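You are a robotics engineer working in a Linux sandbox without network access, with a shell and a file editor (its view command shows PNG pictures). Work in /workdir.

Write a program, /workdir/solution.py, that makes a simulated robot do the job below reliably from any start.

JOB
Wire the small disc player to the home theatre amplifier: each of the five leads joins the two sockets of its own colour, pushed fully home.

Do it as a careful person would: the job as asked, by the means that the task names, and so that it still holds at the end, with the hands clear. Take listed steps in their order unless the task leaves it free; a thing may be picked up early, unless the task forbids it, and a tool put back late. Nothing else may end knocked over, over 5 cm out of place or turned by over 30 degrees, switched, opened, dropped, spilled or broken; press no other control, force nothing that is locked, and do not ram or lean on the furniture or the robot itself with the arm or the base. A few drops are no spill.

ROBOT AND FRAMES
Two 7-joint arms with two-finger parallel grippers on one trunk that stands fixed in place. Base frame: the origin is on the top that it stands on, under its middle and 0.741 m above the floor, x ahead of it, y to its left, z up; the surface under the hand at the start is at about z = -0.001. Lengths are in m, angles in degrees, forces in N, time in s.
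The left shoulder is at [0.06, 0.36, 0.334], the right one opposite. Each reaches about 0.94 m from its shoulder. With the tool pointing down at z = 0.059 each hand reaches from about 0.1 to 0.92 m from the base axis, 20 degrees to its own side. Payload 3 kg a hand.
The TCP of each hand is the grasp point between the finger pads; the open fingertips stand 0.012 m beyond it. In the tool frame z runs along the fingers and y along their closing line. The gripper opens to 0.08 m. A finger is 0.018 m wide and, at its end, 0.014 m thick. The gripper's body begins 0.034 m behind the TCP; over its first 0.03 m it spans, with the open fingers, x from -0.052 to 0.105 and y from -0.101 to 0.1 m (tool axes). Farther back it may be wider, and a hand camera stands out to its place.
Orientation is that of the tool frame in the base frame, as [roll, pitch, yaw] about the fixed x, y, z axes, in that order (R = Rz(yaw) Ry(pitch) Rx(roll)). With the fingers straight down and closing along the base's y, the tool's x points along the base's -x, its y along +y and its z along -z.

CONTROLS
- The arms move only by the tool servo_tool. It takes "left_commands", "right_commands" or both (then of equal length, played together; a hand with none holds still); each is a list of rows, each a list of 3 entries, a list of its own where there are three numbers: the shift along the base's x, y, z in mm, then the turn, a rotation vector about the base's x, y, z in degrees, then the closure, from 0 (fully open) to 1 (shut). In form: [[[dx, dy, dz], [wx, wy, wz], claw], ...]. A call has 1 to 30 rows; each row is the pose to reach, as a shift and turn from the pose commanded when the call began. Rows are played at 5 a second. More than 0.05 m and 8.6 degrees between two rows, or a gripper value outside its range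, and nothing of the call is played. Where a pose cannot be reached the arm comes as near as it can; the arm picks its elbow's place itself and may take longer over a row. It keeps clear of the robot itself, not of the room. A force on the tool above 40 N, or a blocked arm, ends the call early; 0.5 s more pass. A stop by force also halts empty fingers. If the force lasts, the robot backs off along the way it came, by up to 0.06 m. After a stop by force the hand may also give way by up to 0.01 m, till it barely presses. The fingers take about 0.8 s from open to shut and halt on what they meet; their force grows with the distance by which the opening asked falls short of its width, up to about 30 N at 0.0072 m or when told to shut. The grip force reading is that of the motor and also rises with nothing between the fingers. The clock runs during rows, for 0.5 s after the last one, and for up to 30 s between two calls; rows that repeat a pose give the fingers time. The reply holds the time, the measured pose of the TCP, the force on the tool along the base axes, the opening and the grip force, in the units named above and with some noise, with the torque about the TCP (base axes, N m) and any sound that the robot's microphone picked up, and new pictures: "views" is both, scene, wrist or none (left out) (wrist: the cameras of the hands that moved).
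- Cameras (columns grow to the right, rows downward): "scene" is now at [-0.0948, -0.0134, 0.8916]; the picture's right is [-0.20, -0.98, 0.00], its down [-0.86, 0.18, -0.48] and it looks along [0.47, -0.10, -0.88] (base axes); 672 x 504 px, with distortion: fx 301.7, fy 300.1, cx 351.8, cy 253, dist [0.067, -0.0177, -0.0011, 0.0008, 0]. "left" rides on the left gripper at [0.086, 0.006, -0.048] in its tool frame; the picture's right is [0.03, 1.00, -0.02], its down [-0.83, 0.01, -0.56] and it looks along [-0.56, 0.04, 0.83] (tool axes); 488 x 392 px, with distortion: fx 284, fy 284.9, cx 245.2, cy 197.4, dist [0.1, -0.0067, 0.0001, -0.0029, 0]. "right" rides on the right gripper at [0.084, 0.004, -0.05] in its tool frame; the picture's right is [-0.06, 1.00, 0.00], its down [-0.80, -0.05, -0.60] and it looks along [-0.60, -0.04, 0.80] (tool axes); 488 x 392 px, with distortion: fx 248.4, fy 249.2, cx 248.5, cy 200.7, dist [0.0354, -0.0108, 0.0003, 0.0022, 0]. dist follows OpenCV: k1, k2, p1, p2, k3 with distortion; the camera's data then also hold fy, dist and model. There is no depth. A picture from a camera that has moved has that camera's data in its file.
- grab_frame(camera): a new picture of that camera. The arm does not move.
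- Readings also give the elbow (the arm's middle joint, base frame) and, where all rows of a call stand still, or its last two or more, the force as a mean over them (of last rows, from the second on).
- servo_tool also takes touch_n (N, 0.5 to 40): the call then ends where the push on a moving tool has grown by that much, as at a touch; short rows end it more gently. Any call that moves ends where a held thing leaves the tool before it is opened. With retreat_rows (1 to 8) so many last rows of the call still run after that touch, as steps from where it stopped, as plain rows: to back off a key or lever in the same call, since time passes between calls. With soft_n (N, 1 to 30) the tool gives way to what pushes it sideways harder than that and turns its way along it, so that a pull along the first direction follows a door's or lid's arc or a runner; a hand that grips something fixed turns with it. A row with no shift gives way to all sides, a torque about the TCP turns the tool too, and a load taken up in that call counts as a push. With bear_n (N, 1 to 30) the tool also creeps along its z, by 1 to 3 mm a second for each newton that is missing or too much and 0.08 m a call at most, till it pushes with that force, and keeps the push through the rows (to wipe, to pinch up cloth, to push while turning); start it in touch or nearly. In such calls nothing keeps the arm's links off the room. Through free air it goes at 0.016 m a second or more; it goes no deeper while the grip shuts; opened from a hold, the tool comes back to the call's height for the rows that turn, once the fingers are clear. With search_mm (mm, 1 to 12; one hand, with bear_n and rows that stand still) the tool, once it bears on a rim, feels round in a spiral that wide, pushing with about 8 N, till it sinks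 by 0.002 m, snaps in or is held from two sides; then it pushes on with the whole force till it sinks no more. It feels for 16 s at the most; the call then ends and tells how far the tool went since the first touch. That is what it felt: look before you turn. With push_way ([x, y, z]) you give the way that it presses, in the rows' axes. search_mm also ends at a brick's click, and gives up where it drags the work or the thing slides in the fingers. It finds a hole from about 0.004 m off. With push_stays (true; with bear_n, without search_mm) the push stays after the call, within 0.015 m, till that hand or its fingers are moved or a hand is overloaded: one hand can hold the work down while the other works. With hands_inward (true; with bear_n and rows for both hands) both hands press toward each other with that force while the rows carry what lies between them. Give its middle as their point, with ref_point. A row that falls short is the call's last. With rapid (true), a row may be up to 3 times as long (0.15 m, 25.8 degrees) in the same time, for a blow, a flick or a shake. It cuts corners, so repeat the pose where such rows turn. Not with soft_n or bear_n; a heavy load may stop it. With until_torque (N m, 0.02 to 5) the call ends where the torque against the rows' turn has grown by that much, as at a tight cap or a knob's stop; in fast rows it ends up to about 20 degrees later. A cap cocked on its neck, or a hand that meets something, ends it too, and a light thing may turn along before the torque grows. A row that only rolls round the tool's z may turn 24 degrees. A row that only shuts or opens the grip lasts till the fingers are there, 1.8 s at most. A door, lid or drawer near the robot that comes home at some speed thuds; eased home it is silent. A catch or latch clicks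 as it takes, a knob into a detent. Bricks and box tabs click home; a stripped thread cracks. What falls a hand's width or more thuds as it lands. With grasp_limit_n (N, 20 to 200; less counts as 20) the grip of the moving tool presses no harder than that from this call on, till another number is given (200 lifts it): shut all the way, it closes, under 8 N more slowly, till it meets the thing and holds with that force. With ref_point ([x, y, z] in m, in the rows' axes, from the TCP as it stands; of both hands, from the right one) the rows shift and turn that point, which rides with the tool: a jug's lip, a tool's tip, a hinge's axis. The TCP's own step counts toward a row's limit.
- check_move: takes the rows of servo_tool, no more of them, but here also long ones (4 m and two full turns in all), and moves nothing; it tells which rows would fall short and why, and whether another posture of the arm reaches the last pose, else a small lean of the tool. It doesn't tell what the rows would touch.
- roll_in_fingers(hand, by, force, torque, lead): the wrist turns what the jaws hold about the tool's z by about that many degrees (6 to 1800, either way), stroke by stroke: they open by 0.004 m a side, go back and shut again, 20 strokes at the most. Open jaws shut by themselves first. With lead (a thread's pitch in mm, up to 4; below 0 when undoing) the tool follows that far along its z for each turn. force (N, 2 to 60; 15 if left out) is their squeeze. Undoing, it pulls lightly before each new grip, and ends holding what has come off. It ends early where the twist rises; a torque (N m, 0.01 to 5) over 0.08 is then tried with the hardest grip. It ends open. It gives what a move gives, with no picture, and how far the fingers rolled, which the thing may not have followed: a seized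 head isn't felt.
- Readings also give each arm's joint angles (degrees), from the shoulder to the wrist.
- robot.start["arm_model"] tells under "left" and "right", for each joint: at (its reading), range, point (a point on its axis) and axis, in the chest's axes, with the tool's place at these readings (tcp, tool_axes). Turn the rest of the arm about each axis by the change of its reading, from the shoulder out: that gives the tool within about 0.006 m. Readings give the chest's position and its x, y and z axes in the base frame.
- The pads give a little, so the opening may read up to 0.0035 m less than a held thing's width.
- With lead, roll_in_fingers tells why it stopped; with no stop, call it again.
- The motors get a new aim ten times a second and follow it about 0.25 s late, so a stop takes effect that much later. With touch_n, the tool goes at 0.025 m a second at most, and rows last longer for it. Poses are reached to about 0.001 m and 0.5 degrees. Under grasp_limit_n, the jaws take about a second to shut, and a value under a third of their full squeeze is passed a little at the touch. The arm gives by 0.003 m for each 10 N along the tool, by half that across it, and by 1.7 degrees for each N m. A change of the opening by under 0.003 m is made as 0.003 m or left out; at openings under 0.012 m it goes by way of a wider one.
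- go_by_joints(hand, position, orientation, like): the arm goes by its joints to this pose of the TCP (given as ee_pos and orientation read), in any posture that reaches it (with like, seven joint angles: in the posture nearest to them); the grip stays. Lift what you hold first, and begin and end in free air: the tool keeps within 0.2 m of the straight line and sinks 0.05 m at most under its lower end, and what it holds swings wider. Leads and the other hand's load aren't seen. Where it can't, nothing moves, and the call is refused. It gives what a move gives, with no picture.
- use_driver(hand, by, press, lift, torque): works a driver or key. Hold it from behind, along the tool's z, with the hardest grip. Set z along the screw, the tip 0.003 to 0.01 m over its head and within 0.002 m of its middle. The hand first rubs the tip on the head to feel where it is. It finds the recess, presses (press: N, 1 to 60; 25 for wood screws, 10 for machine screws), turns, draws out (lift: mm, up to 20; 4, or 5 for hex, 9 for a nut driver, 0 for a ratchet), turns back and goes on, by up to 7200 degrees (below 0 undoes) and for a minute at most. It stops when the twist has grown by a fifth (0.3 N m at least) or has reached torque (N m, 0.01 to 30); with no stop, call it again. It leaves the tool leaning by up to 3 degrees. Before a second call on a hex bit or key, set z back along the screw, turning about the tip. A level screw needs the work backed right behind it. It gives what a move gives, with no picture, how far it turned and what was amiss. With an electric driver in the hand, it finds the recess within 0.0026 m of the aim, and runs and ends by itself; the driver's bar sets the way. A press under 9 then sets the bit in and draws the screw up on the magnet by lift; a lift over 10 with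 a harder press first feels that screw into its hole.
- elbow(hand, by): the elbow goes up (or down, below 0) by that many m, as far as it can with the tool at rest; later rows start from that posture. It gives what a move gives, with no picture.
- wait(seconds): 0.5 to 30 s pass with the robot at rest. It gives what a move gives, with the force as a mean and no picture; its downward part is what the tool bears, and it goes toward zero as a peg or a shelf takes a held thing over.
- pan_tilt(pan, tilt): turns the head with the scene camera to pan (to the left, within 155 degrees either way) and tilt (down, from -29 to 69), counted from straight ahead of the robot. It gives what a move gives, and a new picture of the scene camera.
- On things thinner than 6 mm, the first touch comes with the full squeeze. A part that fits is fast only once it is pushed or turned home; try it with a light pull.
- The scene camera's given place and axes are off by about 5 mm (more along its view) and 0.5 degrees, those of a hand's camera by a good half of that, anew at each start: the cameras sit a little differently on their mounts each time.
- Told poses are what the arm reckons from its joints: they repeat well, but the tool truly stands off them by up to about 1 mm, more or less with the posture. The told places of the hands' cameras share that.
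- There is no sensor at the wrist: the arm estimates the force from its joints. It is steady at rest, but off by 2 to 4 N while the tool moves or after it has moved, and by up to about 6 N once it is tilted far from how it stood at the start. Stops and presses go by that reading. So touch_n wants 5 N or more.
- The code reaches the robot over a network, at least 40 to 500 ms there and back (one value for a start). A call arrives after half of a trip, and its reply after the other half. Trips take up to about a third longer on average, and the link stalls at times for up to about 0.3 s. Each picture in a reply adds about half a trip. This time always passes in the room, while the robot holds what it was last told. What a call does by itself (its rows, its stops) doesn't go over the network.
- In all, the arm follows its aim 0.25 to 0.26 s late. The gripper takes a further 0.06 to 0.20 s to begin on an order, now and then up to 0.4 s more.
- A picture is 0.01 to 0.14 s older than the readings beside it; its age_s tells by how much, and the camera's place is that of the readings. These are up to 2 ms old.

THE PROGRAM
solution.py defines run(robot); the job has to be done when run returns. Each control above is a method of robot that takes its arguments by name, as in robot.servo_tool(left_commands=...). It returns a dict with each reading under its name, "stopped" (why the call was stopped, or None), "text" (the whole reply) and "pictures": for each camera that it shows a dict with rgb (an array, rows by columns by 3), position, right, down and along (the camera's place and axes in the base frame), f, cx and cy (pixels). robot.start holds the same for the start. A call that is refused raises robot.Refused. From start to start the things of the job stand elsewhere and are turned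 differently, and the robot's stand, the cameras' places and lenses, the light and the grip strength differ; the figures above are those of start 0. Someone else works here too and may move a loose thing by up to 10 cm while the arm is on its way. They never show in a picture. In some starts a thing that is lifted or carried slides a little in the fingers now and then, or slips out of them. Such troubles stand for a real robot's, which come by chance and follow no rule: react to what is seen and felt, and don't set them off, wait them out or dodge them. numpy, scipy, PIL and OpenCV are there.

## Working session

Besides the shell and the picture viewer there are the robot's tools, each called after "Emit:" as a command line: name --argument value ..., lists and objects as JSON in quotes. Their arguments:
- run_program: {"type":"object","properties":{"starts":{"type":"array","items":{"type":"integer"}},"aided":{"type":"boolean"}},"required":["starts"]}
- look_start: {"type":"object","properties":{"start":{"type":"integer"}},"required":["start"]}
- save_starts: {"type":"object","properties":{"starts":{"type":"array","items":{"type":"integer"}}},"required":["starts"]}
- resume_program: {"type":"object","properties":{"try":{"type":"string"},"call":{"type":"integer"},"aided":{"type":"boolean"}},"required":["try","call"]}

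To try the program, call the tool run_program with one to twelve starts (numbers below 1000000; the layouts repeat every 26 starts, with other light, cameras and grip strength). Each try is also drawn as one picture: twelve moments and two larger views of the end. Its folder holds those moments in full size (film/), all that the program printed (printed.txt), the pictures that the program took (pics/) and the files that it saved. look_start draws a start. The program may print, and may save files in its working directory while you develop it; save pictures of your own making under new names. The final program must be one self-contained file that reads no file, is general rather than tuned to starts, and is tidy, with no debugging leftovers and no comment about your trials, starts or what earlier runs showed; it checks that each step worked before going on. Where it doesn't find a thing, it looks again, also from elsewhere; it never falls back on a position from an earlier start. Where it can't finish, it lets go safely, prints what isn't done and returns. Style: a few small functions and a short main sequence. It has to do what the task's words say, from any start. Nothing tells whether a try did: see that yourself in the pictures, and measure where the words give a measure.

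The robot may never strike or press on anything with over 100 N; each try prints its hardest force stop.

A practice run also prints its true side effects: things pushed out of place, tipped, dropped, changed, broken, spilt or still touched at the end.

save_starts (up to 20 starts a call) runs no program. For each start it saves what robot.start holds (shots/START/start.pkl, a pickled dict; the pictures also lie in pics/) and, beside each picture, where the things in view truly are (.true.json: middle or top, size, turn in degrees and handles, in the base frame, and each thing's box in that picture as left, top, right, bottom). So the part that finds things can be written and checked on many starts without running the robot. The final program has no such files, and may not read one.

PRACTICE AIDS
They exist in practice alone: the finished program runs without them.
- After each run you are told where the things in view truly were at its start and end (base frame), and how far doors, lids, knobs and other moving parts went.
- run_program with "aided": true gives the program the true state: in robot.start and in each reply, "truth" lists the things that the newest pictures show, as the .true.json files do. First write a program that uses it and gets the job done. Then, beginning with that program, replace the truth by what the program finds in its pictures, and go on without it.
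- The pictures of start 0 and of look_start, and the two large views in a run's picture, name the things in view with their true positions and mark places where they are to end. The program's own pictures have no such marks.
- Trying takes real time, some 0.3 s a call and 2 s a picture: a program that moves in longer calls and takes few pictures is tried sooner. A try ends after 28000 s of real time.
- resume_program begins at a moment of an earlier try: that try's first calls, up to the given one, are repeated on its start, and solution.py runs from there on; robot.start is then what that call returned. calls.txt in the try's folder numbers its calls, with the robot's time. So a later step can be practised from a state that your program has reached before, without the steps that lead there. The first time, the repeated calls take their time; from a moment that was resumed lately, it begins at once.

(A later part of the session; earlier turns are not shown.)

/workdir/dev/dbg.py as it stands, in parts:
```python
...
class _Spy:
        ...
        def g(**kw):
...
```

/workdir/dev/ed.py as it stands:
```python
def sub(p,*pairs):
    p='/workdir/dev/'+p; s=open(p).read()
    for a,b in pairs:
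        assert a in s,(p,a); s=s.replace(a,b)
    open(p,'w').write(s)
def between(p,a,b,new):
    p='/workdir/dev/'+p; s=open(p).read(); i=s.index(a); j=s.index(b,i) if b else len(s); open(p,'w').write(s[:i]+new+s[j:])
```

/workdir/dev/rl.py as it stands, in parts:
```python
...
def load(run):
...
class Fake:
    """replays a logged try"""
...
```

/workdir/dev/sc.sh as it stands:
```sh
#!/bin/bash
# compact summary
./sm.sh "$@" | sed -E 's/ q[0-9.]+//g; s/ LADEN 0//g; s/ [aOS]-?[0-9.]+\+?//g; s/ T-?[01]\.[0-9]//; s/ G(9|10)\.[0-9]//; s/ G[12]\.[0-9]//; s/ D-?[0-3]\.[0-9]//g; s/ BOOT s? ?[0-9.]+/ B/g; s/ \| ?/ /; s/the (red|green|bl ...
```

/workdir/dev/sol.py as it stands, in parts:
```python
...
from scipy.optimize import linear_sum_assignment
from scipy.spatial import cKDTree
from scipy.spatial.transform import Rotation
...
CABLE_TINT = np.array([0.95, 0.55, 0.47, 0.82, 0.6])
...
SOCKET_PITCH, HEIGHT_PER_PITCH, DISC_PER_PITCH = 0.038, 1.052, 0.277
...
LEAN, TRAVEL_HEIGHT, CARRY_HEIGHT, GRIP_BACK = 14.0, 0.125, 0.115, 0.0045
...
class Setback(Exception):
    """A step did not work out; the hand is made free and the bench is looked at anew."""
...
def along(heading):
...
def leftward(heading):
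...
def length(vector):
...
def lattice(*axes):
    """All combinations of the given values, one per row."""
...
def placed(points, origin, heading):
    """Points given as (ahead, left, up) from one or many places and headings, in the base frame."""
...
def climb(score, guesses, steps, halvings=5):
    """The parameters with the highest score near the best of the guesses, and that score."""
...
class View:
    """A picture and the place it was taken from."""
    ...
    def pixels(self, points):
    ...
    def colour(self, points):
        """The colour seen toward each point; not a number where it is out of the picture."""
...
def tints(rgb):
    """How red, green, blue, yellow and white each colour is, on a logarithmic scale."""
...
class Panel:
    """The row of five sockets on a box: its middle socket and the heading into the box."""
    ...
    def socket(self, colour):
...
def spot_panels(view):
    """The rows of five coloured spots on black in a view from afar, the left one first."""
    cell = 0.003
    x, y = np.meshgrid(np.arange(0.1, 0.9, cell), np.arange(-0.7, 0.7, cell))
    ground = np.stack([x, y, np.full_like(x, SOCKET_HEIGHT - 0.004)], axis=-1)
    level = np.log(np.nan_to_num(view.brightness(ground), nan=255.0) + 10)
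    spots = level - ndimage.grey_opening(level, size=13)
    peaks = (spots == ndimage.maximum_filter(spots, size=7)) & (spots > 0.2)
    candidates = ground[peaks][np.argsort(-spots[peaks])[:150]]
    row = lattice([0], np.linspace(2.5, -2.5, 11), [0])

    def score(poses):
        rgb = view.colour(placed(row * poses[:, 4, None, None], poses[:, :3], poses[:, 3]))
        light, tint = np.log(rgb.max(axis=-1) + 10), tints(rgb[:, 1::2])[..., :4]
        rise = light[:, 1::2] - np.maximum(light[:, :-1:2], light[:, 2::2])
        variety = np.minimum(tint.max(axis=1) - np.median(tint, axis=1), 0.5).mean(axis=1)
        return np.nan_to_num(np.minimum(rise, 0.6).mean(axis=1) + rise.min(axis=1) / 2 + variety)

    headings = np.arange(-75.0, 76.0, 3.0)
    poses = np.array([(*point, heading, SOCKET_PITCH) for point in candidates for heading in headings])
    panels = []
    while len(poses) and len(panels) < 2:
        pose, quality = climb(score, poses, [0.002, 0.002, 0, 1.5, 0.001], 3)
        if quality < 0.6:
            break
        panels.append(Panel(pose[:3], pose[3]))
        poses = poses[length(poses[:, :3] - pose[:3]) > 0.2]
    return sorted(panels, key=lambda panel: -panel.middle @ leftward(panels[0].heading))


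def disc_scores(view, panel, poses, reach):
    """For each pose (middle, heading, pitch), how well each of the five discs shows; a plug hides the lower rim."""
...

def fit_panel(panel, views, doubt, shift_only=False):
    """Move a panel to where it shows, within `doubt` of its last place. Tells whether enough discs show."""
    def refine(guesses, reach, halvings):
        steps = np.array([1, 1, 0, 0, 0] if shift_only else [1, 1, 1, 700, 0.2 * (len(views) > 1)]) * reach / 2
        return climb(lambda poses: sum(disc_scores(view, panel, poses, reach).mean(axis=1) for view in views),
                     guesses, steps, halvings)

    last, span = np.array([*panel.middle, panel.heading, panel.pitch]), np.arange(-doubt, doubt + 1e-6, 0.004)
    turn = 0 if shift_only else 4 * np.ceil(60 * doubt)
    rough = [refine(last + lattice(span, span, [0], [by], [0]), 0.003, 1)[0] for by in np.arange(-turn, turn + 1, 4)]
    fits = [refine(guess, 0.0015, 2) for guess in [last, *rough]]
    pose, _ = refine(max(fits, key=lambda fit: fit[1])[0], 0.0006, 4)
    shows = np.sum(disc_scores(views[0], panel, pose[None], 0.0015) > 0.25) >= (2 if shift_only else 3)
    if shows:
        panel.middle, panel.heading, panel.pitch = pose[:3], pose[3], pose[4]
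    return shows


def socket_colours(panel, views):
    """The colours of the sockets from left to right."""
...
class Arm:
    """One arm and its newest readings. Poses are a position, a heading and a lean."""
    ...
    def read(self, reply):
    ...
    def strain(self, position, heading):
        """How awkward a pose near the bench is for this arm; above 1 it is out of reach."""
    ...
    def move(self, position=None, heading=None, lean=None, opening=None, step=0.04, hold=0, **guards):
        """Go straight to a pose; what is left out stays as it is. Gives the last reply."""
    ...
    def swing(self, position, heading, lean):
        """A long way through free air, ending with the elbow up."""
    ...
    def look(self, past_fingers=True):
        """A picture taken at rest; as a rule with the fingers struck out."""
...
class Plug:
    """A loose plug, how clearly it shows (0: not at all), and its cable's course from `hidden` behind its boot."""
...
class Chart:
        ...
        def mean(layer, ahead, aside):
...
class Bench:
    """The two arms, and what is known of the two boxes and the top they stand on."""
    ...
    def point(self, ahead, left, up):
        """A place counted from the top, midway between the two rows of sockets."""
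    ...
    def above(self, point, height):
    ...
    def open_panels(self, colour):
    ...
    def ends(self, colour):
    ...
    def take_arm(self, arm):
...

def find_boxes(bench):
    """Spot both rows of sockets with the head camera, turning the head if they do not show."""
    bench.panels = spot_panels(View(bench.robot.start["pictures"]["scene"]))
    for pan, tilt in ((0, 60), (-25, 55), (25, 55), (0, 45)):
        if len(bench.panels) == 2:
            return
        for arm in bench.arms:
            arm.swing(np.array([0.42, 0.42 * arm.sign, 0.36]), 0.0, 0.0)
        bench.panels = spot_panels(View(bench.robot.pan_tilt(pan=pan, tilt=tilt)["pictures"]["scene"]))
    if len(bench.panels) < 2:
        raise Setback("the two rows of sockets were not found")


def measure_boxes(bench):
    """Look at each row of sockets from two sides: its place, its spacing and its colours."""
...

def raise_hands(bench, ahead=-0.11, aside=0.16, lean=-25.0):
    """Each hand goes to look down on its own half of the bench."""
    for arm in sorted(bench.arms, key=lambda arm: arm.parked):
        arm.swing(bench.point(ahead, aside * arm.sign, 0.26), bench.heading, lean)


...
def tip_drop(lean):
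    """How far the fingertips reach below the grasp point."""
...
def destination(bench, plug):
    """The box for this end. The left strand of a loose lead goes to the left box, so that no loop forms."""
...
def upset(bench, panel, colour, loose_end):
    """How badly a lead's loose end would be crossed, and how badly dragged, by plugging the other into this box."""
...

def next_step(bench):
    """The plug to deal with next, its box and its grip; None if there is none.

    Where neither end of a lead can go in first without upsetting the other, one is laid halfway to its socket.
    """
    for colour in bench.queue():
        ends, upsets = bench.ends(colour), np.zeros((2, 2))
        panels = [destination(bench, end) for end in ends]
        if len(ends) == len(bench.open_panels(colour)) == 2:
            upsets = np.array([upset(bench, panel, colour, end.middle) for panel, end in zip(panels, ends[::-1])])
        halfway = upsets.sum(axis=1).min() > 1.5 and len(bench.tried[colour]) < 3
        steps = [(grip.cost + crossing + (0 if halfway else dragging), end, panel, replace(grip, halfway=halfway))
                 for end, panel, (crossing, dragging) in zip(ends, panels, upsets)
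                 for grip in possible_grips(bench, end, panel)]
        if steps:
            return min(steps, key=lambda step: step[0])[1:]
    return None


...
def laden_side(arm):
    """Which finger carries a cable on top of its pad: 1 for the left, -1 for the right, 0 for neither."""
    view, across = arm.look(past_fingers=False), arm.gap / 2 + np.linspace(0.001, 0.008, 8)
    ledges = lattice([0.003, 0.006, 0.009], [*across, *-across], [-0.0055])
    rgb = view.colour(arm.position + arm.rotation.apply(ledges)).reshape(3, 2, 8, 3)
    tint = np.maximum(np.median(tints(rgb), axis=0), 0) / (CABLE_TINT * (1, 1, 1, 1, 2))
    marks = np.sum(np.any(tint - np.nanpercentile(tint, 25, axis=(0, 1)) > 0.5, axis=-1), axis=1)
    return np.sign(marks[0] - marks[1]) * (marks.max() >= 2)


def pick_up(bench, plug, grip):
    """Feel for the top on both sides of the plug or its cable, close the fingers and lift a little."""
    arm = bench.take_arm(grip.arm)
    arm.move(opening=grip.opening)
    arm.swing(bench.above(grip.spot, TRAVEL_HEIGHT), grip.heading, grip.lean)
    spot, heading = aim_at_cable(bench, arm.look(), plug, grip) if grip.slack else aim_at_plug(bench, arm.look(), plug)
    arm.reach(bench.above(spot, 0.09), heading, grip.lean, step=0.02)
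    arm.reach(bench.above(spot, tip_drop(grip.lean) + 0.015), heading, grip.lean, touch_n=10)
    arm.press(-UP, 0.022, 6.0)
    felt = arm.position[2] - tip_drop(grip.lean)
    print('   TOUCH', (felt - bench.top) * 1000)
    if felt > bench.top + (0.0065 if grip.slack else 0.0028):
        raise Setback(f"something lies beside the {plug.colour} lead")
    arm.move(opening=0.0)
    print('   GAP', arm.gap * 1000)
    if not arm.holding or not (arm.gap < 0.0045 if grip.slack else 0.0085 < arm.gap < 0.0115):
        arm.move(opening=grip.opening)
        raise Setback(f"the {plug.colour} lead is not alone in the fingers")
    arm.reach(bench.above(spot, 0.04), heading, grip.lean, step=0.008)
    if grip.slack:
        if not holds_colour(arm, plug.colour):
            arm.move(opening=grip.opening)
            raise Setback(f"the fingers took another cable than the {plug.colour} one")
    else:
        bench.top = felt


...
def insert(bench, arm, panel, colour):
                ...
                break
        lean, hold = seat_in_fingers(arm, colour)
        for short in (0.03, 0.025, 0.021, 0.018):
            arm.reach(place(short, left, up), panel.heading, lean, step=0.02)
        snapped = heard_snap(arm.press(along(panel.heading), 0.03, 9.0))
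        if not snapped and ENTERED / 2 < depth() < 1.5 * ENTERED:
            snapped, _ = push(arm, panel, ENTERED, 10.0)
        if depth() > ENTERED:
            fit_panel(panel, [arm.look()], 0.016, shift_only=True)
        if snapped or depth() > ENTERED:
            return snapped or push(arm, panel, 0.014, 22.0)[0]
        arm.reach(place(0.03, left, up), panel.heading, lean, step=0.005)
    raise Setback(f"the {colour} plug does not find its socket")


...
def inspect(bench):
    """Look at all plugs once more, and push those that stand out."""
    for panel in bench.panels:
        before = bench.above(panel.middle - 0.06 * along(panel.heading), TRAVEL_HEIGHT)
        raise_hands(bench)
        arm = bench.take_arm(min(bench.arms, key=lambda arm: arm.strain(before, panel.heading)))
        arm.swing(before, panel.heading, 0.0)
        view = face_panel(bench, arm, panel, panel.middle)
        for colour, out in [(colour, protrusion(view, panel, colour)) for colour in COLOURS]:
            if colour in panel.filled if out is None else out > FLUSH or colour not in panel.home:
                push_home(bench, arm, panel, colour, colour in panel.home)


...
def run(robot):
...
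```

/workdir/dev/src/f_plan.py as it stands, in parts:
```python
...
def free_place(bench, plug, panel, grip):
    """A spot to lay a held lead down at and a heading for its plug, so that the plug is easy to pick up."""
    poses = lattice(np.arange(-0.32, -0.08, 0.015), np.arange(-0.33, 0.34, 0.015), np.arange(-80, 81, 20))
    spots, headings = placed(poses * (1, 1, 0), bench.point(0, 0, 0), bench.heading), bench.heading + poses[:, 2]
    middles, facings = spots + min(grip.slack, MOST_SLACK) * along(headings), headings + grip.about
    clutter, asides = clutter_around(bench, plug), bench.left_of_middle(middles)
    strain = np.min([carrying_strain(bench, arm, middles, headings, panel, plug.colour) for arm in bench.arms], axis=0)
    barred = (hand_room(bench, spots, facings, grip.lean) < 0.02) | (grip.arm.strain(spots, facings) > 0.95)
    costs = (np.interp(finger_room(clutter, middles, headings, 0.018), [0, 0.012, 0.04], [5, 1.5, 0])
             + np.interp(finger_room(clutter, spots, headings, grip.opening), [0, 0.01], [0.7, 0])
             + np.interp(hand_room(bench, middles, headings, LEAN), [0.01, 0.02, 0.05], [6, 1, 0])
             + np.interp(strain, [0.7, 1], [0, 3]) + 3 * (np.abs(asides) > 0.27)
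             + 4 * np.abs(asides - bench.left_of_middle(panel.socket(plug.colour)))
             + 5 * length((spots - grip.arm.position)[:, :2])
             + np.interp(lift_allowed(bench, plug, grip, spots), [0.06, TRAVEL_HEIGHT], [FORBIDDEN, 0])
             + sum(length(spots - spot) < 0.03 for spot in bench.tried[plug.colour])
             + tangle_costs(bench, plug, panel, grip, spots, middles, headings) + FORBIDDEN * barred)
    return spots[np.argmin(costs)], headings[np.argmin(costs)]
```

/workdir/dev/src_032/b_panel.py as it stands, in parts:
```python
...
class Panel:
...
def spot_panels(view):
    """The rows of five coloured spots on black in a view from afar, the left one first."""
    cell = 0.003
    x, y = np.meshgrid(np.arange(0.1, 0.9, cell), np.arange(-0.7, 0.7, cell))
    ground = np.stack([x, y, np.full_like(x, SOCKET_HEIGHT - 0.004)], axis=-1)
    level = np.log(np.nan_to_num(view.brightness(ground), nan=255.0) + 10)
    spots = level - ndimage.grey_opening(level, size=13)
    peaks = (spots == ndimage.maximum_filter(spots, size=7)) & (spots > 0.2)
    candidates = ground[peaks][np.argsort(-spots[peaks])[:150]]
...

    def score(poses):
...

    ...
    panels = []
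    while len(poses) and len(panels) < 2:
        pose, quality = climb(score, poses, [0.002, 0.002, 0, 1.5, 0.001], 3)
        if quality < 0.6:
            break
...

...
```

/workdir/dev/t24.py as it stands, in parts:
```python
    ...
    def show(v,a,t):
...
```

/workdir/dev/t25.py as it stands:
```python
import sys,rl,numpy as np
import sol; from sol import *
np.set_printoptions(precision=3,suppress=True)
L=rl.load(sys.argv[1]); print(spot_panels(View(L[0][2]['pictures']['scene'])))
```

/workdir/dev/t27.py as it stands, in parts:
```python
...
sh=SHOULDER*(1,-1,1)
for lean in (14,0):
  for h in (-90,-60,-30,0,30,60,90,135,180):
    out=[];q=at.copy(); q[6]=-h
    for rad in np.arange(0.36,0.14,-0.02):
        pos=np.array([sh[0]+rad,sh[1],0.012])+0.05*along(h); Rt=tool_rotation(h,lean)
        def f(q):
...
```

```bash
cd /workdir/dev && cp -r src src_034 && python3 - <<'E'
from ed import *
sub('src/b_panel.py',
("[:150]]","[:120]]"),
("""    headings = np.arange(-75.0, 76.0, 3.0)
    poses = np.array([(*point, heading, SOCKET_PITCH) for point in candidates for heading in headings])
""","""    poses = np.array([(*middle, heading, SOCKET_PITCH) for heading in np.arange(-75.0, 76.0, 3.0)
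                      for middle in placed(row[1::2] * SOCKET_PITCH, candidates, heading).reshape(-1, 3)])
"""),
("def fit_panel(panel, views, doubt, shift_only=False):","def fit_panel(panel, views, doubt, discs=3, shift_only=False):"),
("Tells whether enough discs show","Tells whether so many discs show"),
(">= (2 if shift_only else 3)",">= discs"))
sub('src/g_handle.py',("0.016, shift_only=True","0.016, discs=2, shift_only=True"))
between('src/e_bench.py','def find_boxes','def raise_hands','''def head_views(bench):
    """The head's view at the start, then more of them with the arms out of the way."""
    yield View(bench.robot.start["pictures"]["scene"])
    for pan, tilt in ((0, 60), (-25, 55), (25, 55), (0, 45)):
        for arm in bench.arms:
            arm.swing(arm.shoulder + (0.36, 0.0, 0.03), 0.0, 0.0)
        yield View(bench.robot.pan_tilt(pan=pan, tilt=tilt)["pictures"]["scene"])


def measure_panel(bench, arm, panel):
    """Look at a row of sockets from two sides, for its place, spacing and colours. Tells whether all five show."""
    for _ in range(3):
        views, expected = [], panel.middle
        for side in (0.035, -0.035):
            place = expected - 0.085 * along(panel.heading) + side * leftward(panel.heading)
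            arm.swing(bench.above(place, TRAVEL_HEIGHT), panel.heading, LEAN)
            views.append(arm.look())
        if not fit_panel(panel, views, 0.055):
            break
        if length(panel.middle - expected) < 0.025:
            panel.colours = socket_colours(panel, views)
            return fit_panel(panel, views, 0.004, discs=5)
    return False


def find_boxes(bench):
    """Spot both rows of sockets with the head camera, then measure them with the camera of one hand."""
    for view in head_views(bench):
        bench.panels = spot_panels(view)
        if len(bench.panels) < 2:
            continue
        raise_hands(bench)
        arm = bench.take_arm(min(bench.arms, key=lambda arm: max(
            arm.strain(panel.middle - 0.085 * along(panel.heading), panel.heading) for panel in bench.panels)))
        if all(measure_panel(bench, arm, panel) for panel in bench.panels):
            bench.top = np.mean([panel.middle[2] - HEIGHT_PER_PITCH * panel.pitch for panel in bench.panels])
            return
    raise Setback("the two rows of sockets were not found")


''')
sub('src/h_main.py',("""        raise_hands(bench)
        measure_boxes(bench)
""",""))
E
./build.sh dbg2.py dbg.py
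cat > t29.py <<'E'
import sys,rl,numpy as np,glob,pickle,os,time,warnings
import sol; from sol import *
np.set_printoptions(precision=2,suppress=True,linewidth=200)
from multiprocessing import Pool
def one(run):
    L=rl.load(run); t=time.time(); P=spot_panels(View(L[0][2]['pictures']['scene'])); t=time.time()-t
    rob=rl.Fake(L); arms={h:Arm(rob,h) for h in('left','right')}; V=[]
    for n,kw,r,st in L[:40]:
        if isinstance(r,str): continue
        if 'left_ee_pos' in r: last=r
        if n=='grab_frame' and ('measure_boxes' in st or 'measure_panel' in st):
            h=kw['camera']; a=arms[h]; a.read(last); V.append(View(r['pictures'][h],a.rotation.apply(a.camera_offset)))
    o=run[-11:]+' %.1fs '%t
    for p,v in zip(P,(V[:2],V[2:4])):
        e=p.middle; fit_panel(p,v,0.055); p.colours=socket_colours(p,v); ok=fit_panel(p,v,0.004,discs=5)
        o+='| %.0fmm %s %s %.2f '%(1000*length(p.middle-e),''.join(c[0] for c in p.colours),ok,disc_scores(v[0],p,np.array([[*p.middle,p.heading,p.pitch]]),0.0015).min())
    return o
with Pool(6) as pool:
    for o in pool.map(one,[os.path.dirname(f) for f in sorted(glob.glob('../runs/02[34]*/log.pkl')+glob.glob('../runs/03[124]*/log.pkl'))]): print(o)
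E
nproc; python3 t29.py 2>&1 | grep -v -i warn
```

```text
2
023_start10 0.5s | 8mm wrgby True 0.90 | 8mm rwygb True 0.90 
023_start11 0.5s | 8mm wrgby True 0.78 | 3mm rwygb True 0.75 
023_start13 0.5s | 9mm wrgby True 0.87 | 9mm rwygb True 0.94 
/023_start2 0.6s | 11mm wrgby True 1.06 | 11mm rwygb True 1.02 
023_start20 0.5s | 40mm wrgby True 0.98 | 5mm rwygb True 1.01 
/023_start9 0.4s | 30mm wrgby True 1.08 | 6mm rwygb True 0.95 
024_start13 0.6s | 9mm wrgby True 0.87 | 9mm rwygb True 0.95 
024_start16 0.6s | 15mm wrgby True 0.96 | 17mm rwygb True 0.84 
024_start18 0.3s | 19mm wrgby True 0.93 | 21mm rwygb True 0.91 
024_start20 0.4s | 40mm wrgby True 0.97 | 5mm rwygb True 1.01 
024_start21 0.6s | 9mm wrgby True 1.12 | 12mm rwygb True 0.80 
024_start22 0.4s | 15mm wrgby True 0.98 | 16mm rwygb True 0.90 
031_start27 0.6s | 12mm wrgby True 0.84 | 8mm rwygb True 0.77 
031_start29 0.5s | 8mm wrgby True 0.76 | 11mm rwygb True 1.05 
031_start30 0.5s | 5mm wrgby True 0.93 | 3mm rwygb True 0.89 
031_start32 0.6s | 37mm wrgby True 0.96 | 6mm rwygb True 0.98 
031_start33 0.6s | 11mm wrgby True 0.85 | 14mm rwygb True 0.97 
031_start34 0.4s | 4mm wrgby True 1.08 | 5mm rwygb True 1.26 
031_start38 0.5s | 21mm wrgby True 0.90 | 19mm rwygb True 0.91 
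031_start78 0.3s | 9mm wrgby True 1.06 | 9mm rwygb True 1.06 
032_start40 0.4s | 25mm wrgby True 1.13 | 14mm rwygb True 1.08 
032_start41 0.6s | 8mm wrgby True 0.98 | 7mm rwygb True 0.92 
032_start43 0.6s | 3mm wrgby True 1.20 | 1mm rwygb True 1.25 
032_start45 0.6s | 33mm wrgby True 1.24 | 6mm rwygb True 1.15 
032_start49 0.3s | 13mm wrgby True 1.01 | 8mm rwygb True 1.14 
032_start50 0.6s | 5mm wrgby True 0.81 | 5mm rwygb True 0.89 
032_start60 0.4s | 17mm wrgby True 0.96 | 16mm rwygb True 0.93 
34_start104 0.4s | 7mm wrgby True 1.00 | 6mm rwygb True 1.02 
034_start39 0.5s | 13mm wrgby True 0.98 | 12mm rwygb True 1.02 
034_start45 0.3s | 33mm wrgby True 1.23 | 6mm rwygb True 1.18 
034_start51 0.6s | 10mm wrgby True 1.14 | 9mm rwygb True 1.04 
034_start56 0.4s | 40mm wrgby True 0.93 | 9mm rwygb True 0.91 
034_start67 0.2s | 12mm wrgby True 0.96 | 14mm rwygb True 0.95 
034_start86 0.4s | 6mm wrgby True 1.01 | 8mm rwygb True 0.99 
034_start94 0.4s | 16mm wrgby True 0.97 | 18mm rwygb True 0.84 
```

```bash
cd /workdir/dev && for r in 034_start56 034_start45 024_start20; do python3 t25.py $r | cut -c1-80; grep -m3 FIT ../runs/$r/log.txt; done; ls ../runs/034_start45; 
```

```text
[Panel(middle=array([0.412, 0.018, 0.036]), heading=np.float64(36.75), pitch=0.0
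   FIT [0.4099 0.0182 0.038 ] 34.55 0.03797 [1.25 1.   1.08 1.39 0.21] 0.055 True
   FIT [ 0.5514 -0.2019  0.0386] 34.75 0.03785 [1.1  1.37 1.35 0.9  0.95] 0.055 True
   FIT [0.4112 0.0192 0.0386] 34.42 0.03797 [1.1  0.94 0.96 1.32 0.12] 0.012 True
[Panel(middle=array([0.439, 0.126, 0.036]), heading=np.float64(4.125), pitch=0.0
   FIT [0.4376 0.1582 0.0359] 0.41 0.03705 [1.7  1.39 1.2  1.4  1.56] 0.055 True
   FIT [ 0.4196 -0.1518  0.0357] -0.78 0.03709 [1.33 1.69 1.59 1.2  1.4 ] 0.055 True
   FIT [0.4376 0.1582 0.0374] 0.19 0.03705 [1.28 0.92 0.77 0.94 1.16] 0.012 True
[Panel(middle=array([0.444, 0.116, 0.036]), heading=np.float64(10.875), pitch=0.
   FIT [0.4419 0.1565 0.0316] 9.23 0.03736 [1.46 1.24 0.96 1.03 1.32] 0.055 True
   FIT [ 0.4801 -0.1358  0.0325] 11.49 0.03716 [1.26 1.51 1.46 1.03 1.1 ] 0.055 True
   FIT [0.4422 0.1568 0.0328] 9.24 0.03736 [1.12 0.82 0.63 0.72 1.01] 0.012 True
calls.txt
film
film.png
log.pkl
log.txt
pics
printed.txt
solution.py
```

```bash
cd /workdir/dev && python3 - <<'E'
from ed import *
sub('src/b_panel.py',
("""        pose, quality = climb(score, poses, [0.002, 0.002, 0, 1.5, 0.001], 3)
""","""        fits = [climb(score, pose, [0.002, 0.002, 0, 1.5, 0.001], 3) for pose in poses[np.argsort(-score(poses))[:80]]]
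        pose, quality = max(fits, key=lambda fit: fit[1])
"""))
E
./build.sh dbg2.py dbg.py; sed -i 's/Pool(6)/Pool(2)/' t29.py; python3 t29.py 2>&1 | grep -v -i warn | awk '{print $1,$2,$4,$6,$9,$11}' | paste - - -
```

```text
023_start10 0.5s 8mm True 8mm True	023_start11 0.5s 9mm True 3mm True	023_start13 0.5s 8mm True 10mm True
/023_start2 0.5s 11mm True 11mm True	023_start20 0.5s 6mm True 5mm True	/023_start9 0.5s 7mm True 6mm True
024_start13 0.5s 7mm True 10mm True	024_start16 0.5s 15mm True 19mm True	024_start18 0.5s 19mm True 21mm True
024_start20 0.5s 6mm True 5mm True	024_start21 0.5s 9mm True 14mm True	024_start22 0.5s 14mm True 16mm True
031_start27 0.6s 29mm True 8mm True	031_start29 0.5s 9mm True 11mm True	031_start30 0.4s 5mm True 3mm True
031_start32 0.5s 9mm True 6mm True	031_start33 0.5s 11mm True 14mm True	031_start34 0.6s 4mm True 5mm True
031_start38 0.4s 21mm True 19mm True	031_start78 0.5s 9mm True 9mm True	032_start40 0.5s 13mm True 14mm True
032_start41 0.5s 8mm True 7mm True	032_start43 0.5s 3mm True 2mm True	032_start45 0.4s 4mm True 7mm True
032_start49 0.5s 13mm True 8mm True	032_start50 0.5s 6mm True 5mm True	032_start60 0.4s 17mm True 17mm True
34_start104 0.5s 7mm True 6mm True	034_start39 0.5s 13mm True 11mm True	034_start45 0.5s 4mm True 7mm True
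034_start51 0.5s 38mm True 10mm True	034_start56 0.5s 3mm True 9mm True	034_start67 0.6s 12mm True 15mm True
034_start86 0.5s 6mm True 8mm True	034_start94 0.5s 15mm True 19mm True	
```

```bash
cd /workdir/dev && sed -e 's/sh\[1\],0.012/sh[1],0.12/; s/for lean in (14,0)/for lean in (14,0)/; s/(-90,-60,-30,0,30,60,90,135,180)/(-60,-30,0)/; s/0.36,0.14,-0.02/0.31,0.2,-0.01/' t27.py > t27b.py && python3 t27b.py
```

```text
[ 0.43863398 -0.35216191  0.25209646] [0.4387, -0.3523, 0.2524]
14 -60 0.31:0(169) 0.30:0(171) 0.29:0(172) 0.28:0(173) 0.27:0(173) 0.26:0(173) 0.25:7(173) 0.24:14(173) 0.23:21(173) 0.22:28(173) 0.21:34(173)
14 -30 0.31:0(169) 0.30:0(170) 0.29:0(172) 0.28:0(173) 0.27:0(173) 0.26:0(173) 0.25:2(173) 0.24:10(173) 0.23:18(173) 0.22:26(173) 0.21:33(173)
14 0 0.31:0(171) 0.30:0(173) 0.29:0(173) 0.28:0(173) 0.27:0(173) 0.26:0(173) 0.25:0(173) 0.24:6(173) 0.23:0(162) 0.22:0(164) 0.21:0(165)
0 -60 0.31:0(167) 0.30:0(169) 0.29:0(171) 0.28:0(173) 0.27:0(173) 0.26:0(173) 0.25:0(173) 0.24:0(173) 0.23:3(173) 0.22:9(173) 0.21:16(173)
0 -30 0.31:0(165) 0.30:0(166) 0.29:0(168) 0.28:0(170) 0.27:0(172) 0.26:0(173) 0.25:0(173) 0.24:0(173) 0.23:0(173) 0.22:0(173) 0.21:6(173)
0 0 0.31:0(164) 0.30:0(165) 0.29:0(167) 0.28:0(169) 0.27:0(171) 0.26:0(172) 0.25:0(173) 0.24:0(173) 0.23:0(173) 0.22:0(173) 0.21:2(173)
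```

```bash
cd /workdir/dev && python3 - <<'E'
from ed import *
sub('src/f_plan.py',
("np.interp(strain, [0.7, 1], [0, 3])","np.interp(strain, [0.7, 0.93, 1, 1.3], [0, 2.3, 6, 9])"))
E
./build.sh dbg2.py dbg.py; python3 t10.py 034_start67:14,15,16,23,24,25 2>&1 | tail -1
```

```text
67:14 green 2.9 False left 0 1+0s | 67:15 green 3.0 False left 0 1+0s | 67:16 green 2.8 False left 0 1+0s | 67:23 green 2.9 False left 0 1+0s | 67:24 green 2.6 False left 0 1+0s | 67:25 green 2.7 False left 0 1+0s | 
```

View /workdir/dev/m.png

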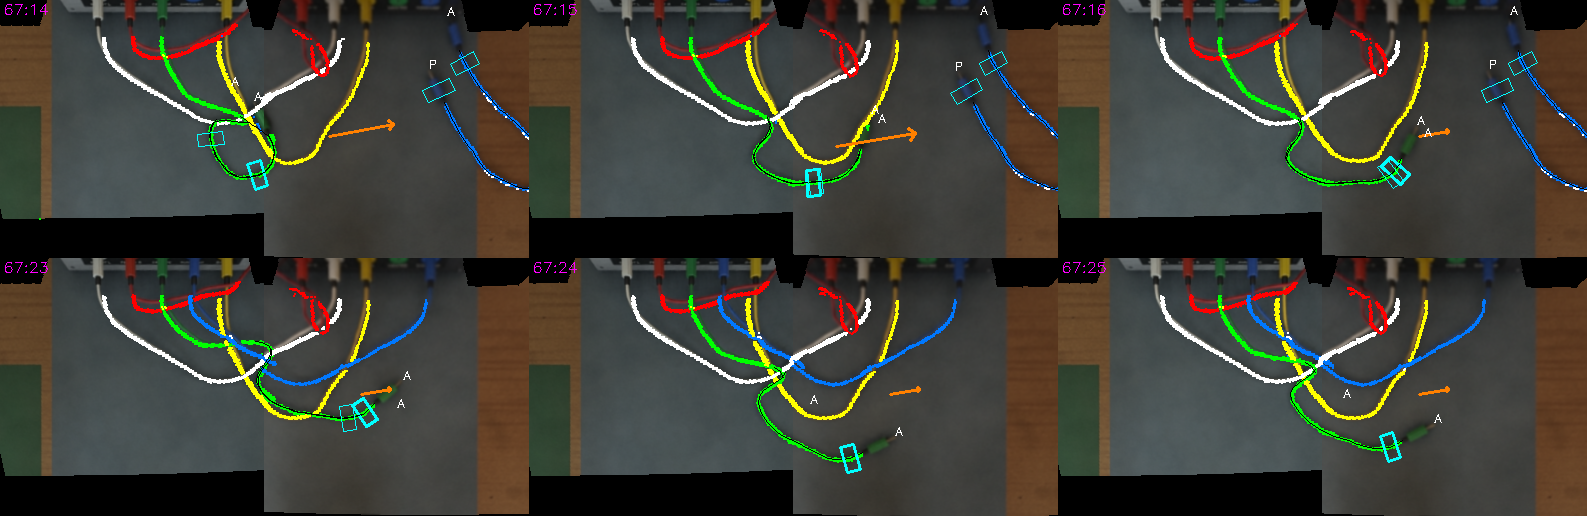

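```bash
cd /workdir/dev && grep -n -iE 'above 40|over 40|40 N|blocked' ../runs/03[124]*/log.txt | cut -c1-200 | head -20; grep -hoE 'stopped in row [0-9]+ \([a-z ]+\): .{40}' ../runs/03[124]*/log.txt | sed -E 's/.*\): //' | sort | uniq -c
```

```text
../runs/031_start32/log.txt:823:#646 pick_up/press servo l t861.6 p[0.2595, 0.0271, 0.0123] o[180.0, 0.0, 110.2] F[-0.6, 2.0, 1.4] g0.0124  stopped in row 19 (left hand): the force on the tool passed 
../runs/032_start41/log.txt:1479:#1176 insert/reach servo r t1867.3 p[0.341, -0.1531, 0.1069] o[-180.0, 14.2, -147.4] F[0.8, -0.3, 1.8] g0.0104  stopped in row 7 (right hand): the arm was blocked (arm
../runs/034_start39/log.txt:1291:#1006 insert/reach servo l t1674.7 p[0.3845, -0.1524, 0.1052] o[179.8, 13.8, 171.8] F[0.9, 0.8, 0.2] g0.0105  stopped in row 9 (left hand): the force on the tool passe
../runs/034_start67/log.txt:847:#668 pick_up/press servo r t1035.9 p[0.4592, -0.4313, 0.0063] o[179.9, 14.0, -139.6] F[-0.7, -1.0, 0.3] g0.0181  stopped in row 18 (right hand): the force on the tool p
      1 the arm was blocked (arm near the robot'
   1084 the force on the tool changed by as much
      3 the force on the tool passed its limit a
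      6 the held thing left the tool; the comman
```

```bash
cd /workdir/dev && python3 - <<'E'
import pickle
for r,k in (('031_start32',646),('034_start67',668),('032_start41',1176)):
    L=pickle.load(open(f'../runs/{r}/log.pkl','rb')); print(r,{a:b for a,b in L[k][1].items() if 'comm' not in a},L[k][2]['stopped'],L[k-1][2]['t'],L[k][2]['t'])
E
grep -A14 '^#667 ' ../runs/034_start67/log.txt | cut -c1-140
```

```text
031_start32 {'touch_n': 5.0} stopped in row 19 (left hand): the force on the tool passed its limit at 40 N (the readings are from after the stop); the commanded pose is now the measured one 857.4 861.6
034_start67 {'touch_n': np.float64(5.1)} stopped in row 18 (right hand): the force on the tool passed its limit at 40 N (the readings are from after the stop); the commanded pose is now the measured one 1032.0 1035.9
032_start41 {} stopped in row 7 (right hand): the arm was blocked (arm near the robot's body); the commanded pose is now the measured one 1865.4 1867.3
#667 pick_up/reach servo r t1032.0 p[0.4594, -0.4315, 0.0211] o[179.9, 14.0, -139.6] F[-1.6, 0.3, 0.9] g0.0181  
#668 pick_up/press servo r t1035.9 p[0.4592, -0.4313, 0.0063] o[179.9, 14.0, -139.6] F[-0.7, -1.0, 0.3] g0.0181  stopped in row 18 (right ha
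   TOUCH -0.10000000000000026
#669 pick_up servo r t1036.9 p[0.4592, -0.4313, 0.0063] o[179.9, 14.0, -139.6] F[-0.6, -0.9, 0.2] g0.0106  
   GAP 10.6
#670 pick_up/reach servo r t1038.2 p[0.4599, -0.4314, 0.0325] o[179.9, 14.0, -139.6] F[0.3, -0.9, -0.4] g0.0106  
   LAY [ 0.4243 -0.3595 -0.0075] 73.25937499999998
#671 lay_down/<genexpr> servo r t1043.3 p[0.4597, -0.4312, 0.1076] o[179.9, 14.0, -139.6] F[-0.6, -0.5, -1.8] g0.0106  
#672 lay_down/<genexpr> servo r t1047.1 p[0.424, -0.3593, 0.1177] o[-179.9, 13.9, -106.5] F[-0.8, -1.1, -0.7] g0.0106  
#673 lay_down/<genexpr> servo r t1051.6 p[0.4241, -0.3598, 0.0183] o[-179.9, 14.0, -107.0] F[-0.2, -0.6, 0.0] g0.0106  
#674 lay_down/press servo r t1054.5 p[0.4239, -0.36, 0.0067] o[-179.9, 14.0, -107.0] F[-0.8, -2.6, -0.7] g0.0106  
#675 lay_down servo r t1056.1 p[0.4239, -0.36, 0.0066] o[-179.9, 14.0, -107.0] F[-0.7, -2.6, -0.6] g0.0446  
#676 lay_down/flatten servo r t1057.2 p[0.4235, -0.3593, 0.0528] o[-179.9, 13.9, -107.0] F[-0.4, 0.1, 0.4] g0.0446  
#677 lay_down/flatten servo r t1059.0 p[0.415, -0.3931, 0.0627] o[-179.9, 0.4, -106.8] F[-0.6, -1.6, 1.1] g0.0  
#678 lay_down/flatten/press servo r t1064.4 p[0.4148, -0.3932, 0.0157] o[-179.9, 0.4, -106.7] F[0.1, 0.0, 0.4] g0.0  
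```

```bash
cd /workdir/dev && cat > t30.py <<'E'
import sys,pickle,glob,numpy as np
from sol import *
for f in sorted(glob.glob('../runs/03[124]*/log.pkl')):
    L=pickle.load(open(f,'rb')); b=Bench.__new__(Bench)
    for c,N in enumerate(x[3] for x in L if x[0]=='note'):
        b.panels=[Panel(**p) for p in N['panels']]; b.top=N['top']; b.cables=N['cables']; b.plugs=[Plug(**p) for p in N['plugs']]; g=N['grip']
        if g['slack'] or g['halfway']: continue
        e=min((p for p in b.plugs if p.quality),key=lambda p:length(p.middle-g['spot']))
        if len(b.open_panels(e.colour))<2 or len(b.ends(e.colour))<2: continue
        o=[p for p in b.ends(e.colour) if p is not e][0]; pan=destination(b,e)
        corners=np.float32([e.cable[-1],e.middle,pan.socket(e.colour)-0.04*along(pan.heading)])[:,:2]
        d=max(cv2.pointPolygonTest(corners,tuple(p),True) for p in np.vstack([o.middle,o.cable[:8]])[:,:2])
        if d>0: print(f[8:-8],c,e.colour,'%.0fmm'%(d*1000),np.round(upset(b,pan,e.colour,o.middle),1))
E
python3 t30.py
```

```text
Traceback (most recent call last):
  File "/workdir/dev/t30.py", line 7, in <module>
    if g['slack'] or g['halfway']: continue
                     ~^^^^^^^^^^^
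KeyError: 'halfway'
```

```bash
cd /workdir/dev && sed -i "s/g\['halfway'\]/g.get('halfway') or g.get('other')/; s/03\[124\]/03[24]/" t30.py && python3 t30.py
```

```text
Traceback (most recent call last):
  File "/workdir/dev/t30.py", line 12, in <module>
    d=max(cv2.pointPolygonTest(corners,tuple(p),True) for p in np.vstack([o.middle,o.cable[:8]])[:,:2])
  File "/workdir/dev/t30.py", line 12, in <genexpr>
    d=max(cv2.pointPolygonTest(corners,tuple(p),True) for p in np.vstack([o.middle,o.cable[:8]])[:,:2])
          ~~~~~~~~~~~~~~~~~~~~^^^^^^^^^^^^^^^^^^^^^^^
cv2.error: OpenCV(4.12.0) /io/opencv/modules/imgproc/src/geometry.cpp:105: error: (-215:Assertion failed) total >= 0 && (depth == CV_32S || depth == CV_32F) in function 'pointPolygonTest'
```

```bash
cd /workdir/dev && sed -i "s/along(pan.heading)\])\[:,:2\]/along(pan.heading)])[:,:2].copy()/" t30.py && python3 t30.py
```

```text
032_start41 36 white 31mm [0. 0.]
032_start50 3 white 24mm [0. 0.]
034_start104 3 white 12mm [0. 0.]
034_start39 11 blue 54mm [1. 0.]
034_start45 12 green 58mm [0.  0.7]
034_start67 6 red 4mm [0.9 0. ]
034_start67 7 red 1mm [0.  3.2]
```

```bash
cd /workdir/dev && python3 pl.py 1.5 032_start50@3,4,5 034_start104@3,4,5 034_start45@12,13,14
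```

```text
(no output)
```

View /workdir/dev/m.png

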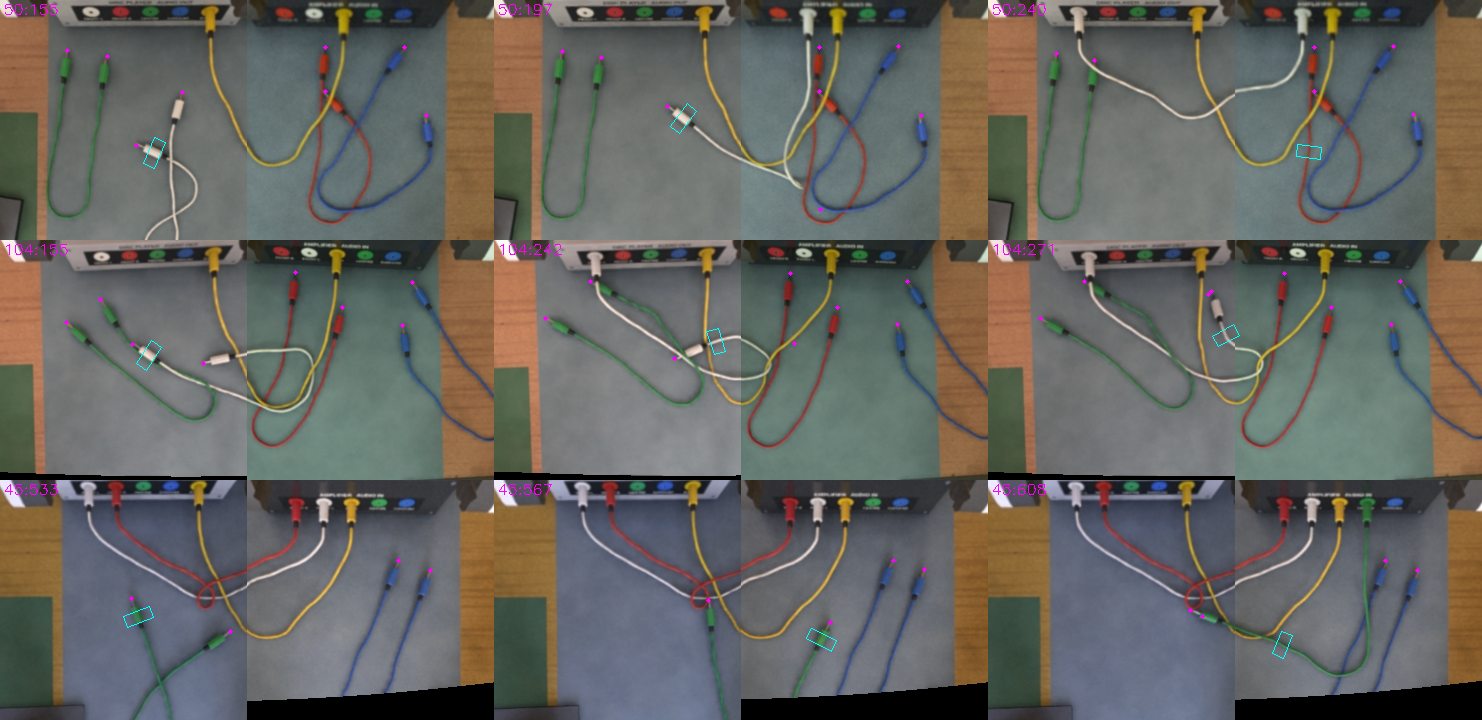

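```bash
cd /workdir/dev && python3 - <<'E'
from ed import *
sub('src/a_head.py',("from scipy.spatial import cKDTree","from scipy.spatial import cKDTree"))
sub('src/f_plan.py',
('''def next_step(bench):''','''def sweeps_over(end, other, panel):
    """Whether carrying one end to its box would draw its cable over the other end, from which it now lies apart."""
    swept = np.float32([end.cable[-1][:2], end.middle[:2], (panel.socket(end.colour) - 0.04 * along(panel.heading))[:2]])
    return (length(end.cable[:15, None] - other.cable[:15]).min() > 0.008
            and any(cv2.pointPolygonTest(swept, tuple(point[:2]), True) > 0.005 for point in other.cable[:8]))


def next_step(bench):'''),
("""            upsets = np.array([upset(bench, panel, colour, end.middle) for panel, end in zip(panels, ends[::-1])])
""","""            for k, (end, other, panel) in enumerate(zip(ends, ends[::-1], panels)):
                upsets[k] = np.maximum(upset(bench, panel, colour, other.middle), (6 * sweeps_over(end, other, panel), 0))
"""))
sub('src/g_handle.py',
("""    arm.move(opening=0.0)
    print('   GAP', arm.gap * 1000)
""","""    arm.move(opening=0.0)
    for rise in (0.012, 0.024) if grip.slack else ():
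        if not arm.holding:  # the cable may stand clear of the top
            arm.move(opening=grip.opening + 0.004)
            arm.move(bench.above(spot, tip_drop(grip.lean) + rise))
            arm.move(opening=0.0)
            print('   RISE', rise * 1000)
    print('   GAP', arm.gap * 1000)
"""),
("""    tint = np.maximum(np.median(tints(rgb), axis=0), 0) / (CABLE_TINT * (1, 1, 1, 1, 2))
    marks = np.sum(np.any(tint - np.nanpercentile(tint, 25, axis=(0, 1)) > 0.5, axis=-1), axis=1)
""","""    tint = np.maximum(np.median(tints(np.nan_to_num(rgb)), axis=0), 0) / (CABLE_TINT * (1, 1, 1, 1, 2))
    marks = np.sum(np.any(tint - np.percentile(tint, 25, axis=(0, 1)) > 0.5, axis=-1), axis=1)
"""))
E
grep -l -i 'all-nan' ../runs/034*/*.txt; python3 - <<'E'
import rl,numpy as np,glob,os
from sol import *
for f in sorted(glob.glob('../runs/034*/log.pkl')):
    L=rl.load(os.path.dirname(f)); rob=rl.Fake(L); arms={h:Arm(rob,h) for h in('left','right')}; o=[]
    for k,(n,kw,r,st) in enumerate(L):
        if isinstance(r,str): continue
        if 'left_ee_pos' in r: last=r
        if n=='grab_frame' and 'laden_side' in st:
            h=kw['camera']; arm=arms[h]; arm.read(last); view=View(r['pictures'][h],arm.rotation.apply(arm.camera_offset))
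            across=arm.gap / 2 + np.linspace(0.001, 0.008, 8); ledges = lattice([0.003, 0.006, 0.009], [*across, *-across], [-0.0055])
            rgb = view.colour(arm.position + arm.rotation.apply(ledges)).reshape(3, 2, 8, 3); nn=np.isnan(rgb[...,0]).sum()
            if nn: o.append((k,h,int(nn),float(arm.gap)))
    print(f,o)
E
```

```text
../runs/034_start56/printed.txt
../runs/034_start104/log.pkl []
../runs/034_start39/log.pkl []
../runs/034_start45/log.pkl []
../runs/034_start51/log.pkl []
../runs/034_start56/log.pkl [(82, 'left', 40, 0.0455), (1335, 'left', 32, 0.076), (1364, 'left', 32, 0.0765), (1393, 'left', 45, 0.0453), (2005, 'left', 33, 0.0758), (2034, 'left', 36, 0.0759), (2090, 'left', 48, 0.012), (2112, 'left', 48, 0.012), (2141, 'left', 33, 0.0755), (2205, 'left', 37, 0.0755), (2286, 'left', 36, 0.0761)]
../runs/034_start67/log.pkl []
../runs/034_start86/log.pkl []
../runs/034_start94/log.pkl []
```

```bash
cd /workdir/dev && ./sc.sh 034_start56 | cut -c1-1500; python3 - <<'E'
import rl,pickle,glob,numpy as np
from sol import *
L=rl.load('034_start56')
ks=[k for k,x in enumerate(L) if x[0]=='grab_frame' and x[1]['camera']=='left' and 'seat_in_fingers' in x[3]]; print(ks[:5])
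k2=[k for k,x in enumerate(L) if x[0]=='grab_frame' and x[1]['camera']=='left' and 'holds_colour' in x[3]]; print(k2[:5])
import os; os.system(f'python3 pv.py 3 1 - 034_start56:82,{ks[0]},{k2[0]}')
rows=[]
S=[pickle.load(open(f,'rb')) for f in glob.glob('../shots/*/start.pkl')]+[pickle.load(open(f,'rb'))[0][2] for f in glob.glob('../runs/03[124]*/log.pkl')]
for s in S:
    for h in ('left','right'):
        p=dict(s['pictures'][h]); p['rgb']=np.zeros((4,4,3)); v=View(p); R=Rotation.from_euler('xyz',s[h+'_orientation'],degrees=True)
        rows.append(int(v.pixels(np.array(s[h+'_ee_pos'])+R.apply([[0.006,0.01,-0.0055]]))[1][0]))
print(sorted(rows))
E
```

```text
== 034_start56;;0 yel P r d16 s2 h14 c1.0 ;1 yel A l d9 s-7 h-27 TUG4 c2.9 LAY;2 yel A r d18 s-21 h-82 c0.7 ;3 whi A r d12 s10 h-21 c0.8 ;4 whi P r d8 s16 h33 c0.6 LAY !! plug does not find its socket.;5 whi P r d12 s17 h58 c0.7 LAY !! plug does not find its socket.;6 whi P r d11 s20 h52 c0.6 LAY !! plug does not find its socket.;7 whi P r d10 s14 h43 c0.7 LAY !! plug does not find its socket.;8 whi P r d14 s20 h63 c0.7 LAY !! plug does not find its socket.;9 whi P r d16 s17 h76 c0.8 LAY !! plug does not find its socket.;10 red P r d7 s-0 h4 c0.6 ;11 blu P r d9 s-16 h4 c0.5HALF LAY;12 blu A r d10 s-22 h7 c0.4 ;13 blu P r d14 s-11 h36 c0.7 ;14 gre A r d12 s27 h29 c0.5HALF LAY;15 gre P r d14 s32 h62 c0.5 ;16 gre A r d9 s-1 h-39 c0.7 D8.0;17 red A r d5 s-11 h-48 TUG9 c3.9 T3.2 G0.0 !! notalone.;18 red A l d3 s-12 h-54 TUG13 c3.9 LAY;19 red A l d23 s8 h-177 TUG24 c6.8 LAY;20 red A l d8 s-3 h-71 TUG4 c4.7 T3.2 LAY;21 red A l d24 s10 h-109 c0.9 ;22 whi P r d15 s16 h63 c5.8 LAY !! plug does not find its socket.;23 whi P r d17 s23 h79 c0.7 LAY !! plug does not find its socket.;24 whi P r d12 s23 h39 c0.6 LAY !! plug does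 not find its socket.;25 whi P r d18 s20 h79 c0.8 O? !! plug is not in its socket.;26 whi P l d2 s4 h15 TUG23 c10.5 LAY TAUT;27 whi P l d2 s4 h8 TUG15 c10.3 T3.7 LAY;28 whi P r d9 s10 h53 c5.6 T3.6 !! beside.;29 whi P r d9 s10 h55 c10.6 T3.2 !! beside.;30 whi P l d9 s10 h56 TUG11 c11.1 T3.9 G0.0 !! notalone.;31 whi P l d9 s10 h55 TUG15 c12.0 G0.0 !! notalone.;32 whi P
[1419]
[74, 1327, 1356, 1385, 1997]
[285, 290, 298, 298, 299, 301, 302, 304, 305, 305, 307, 307, 308, 308, 310, 311, 312, 313, 313, 314, 315, 315, 315, 316, 318, 318, 318, 318, 319, 320, 320, 322, 324, 324, 325, 326, 327, 327, 328, 328, 328, 329, 329, 329, 330, 330, 330, 330, 331, 332, 332, 334, 334, 335, 337, 337, 338, 338, 339, 339, 339, 339, 340, 341, 341, 342, 342, 342, 343, 343, 343, 343, 343, 344, 345, 345, 347, 348, 352, 353, 356, 356, 356, 357, 358, 358, 358, 358, 359, 359, 361, 361, 361, 362, 362, 362, 363, 364, 367, 368, 368, 368, 369, 371, 371, 371, 371, 372, 379, 381, 398, 400]
```

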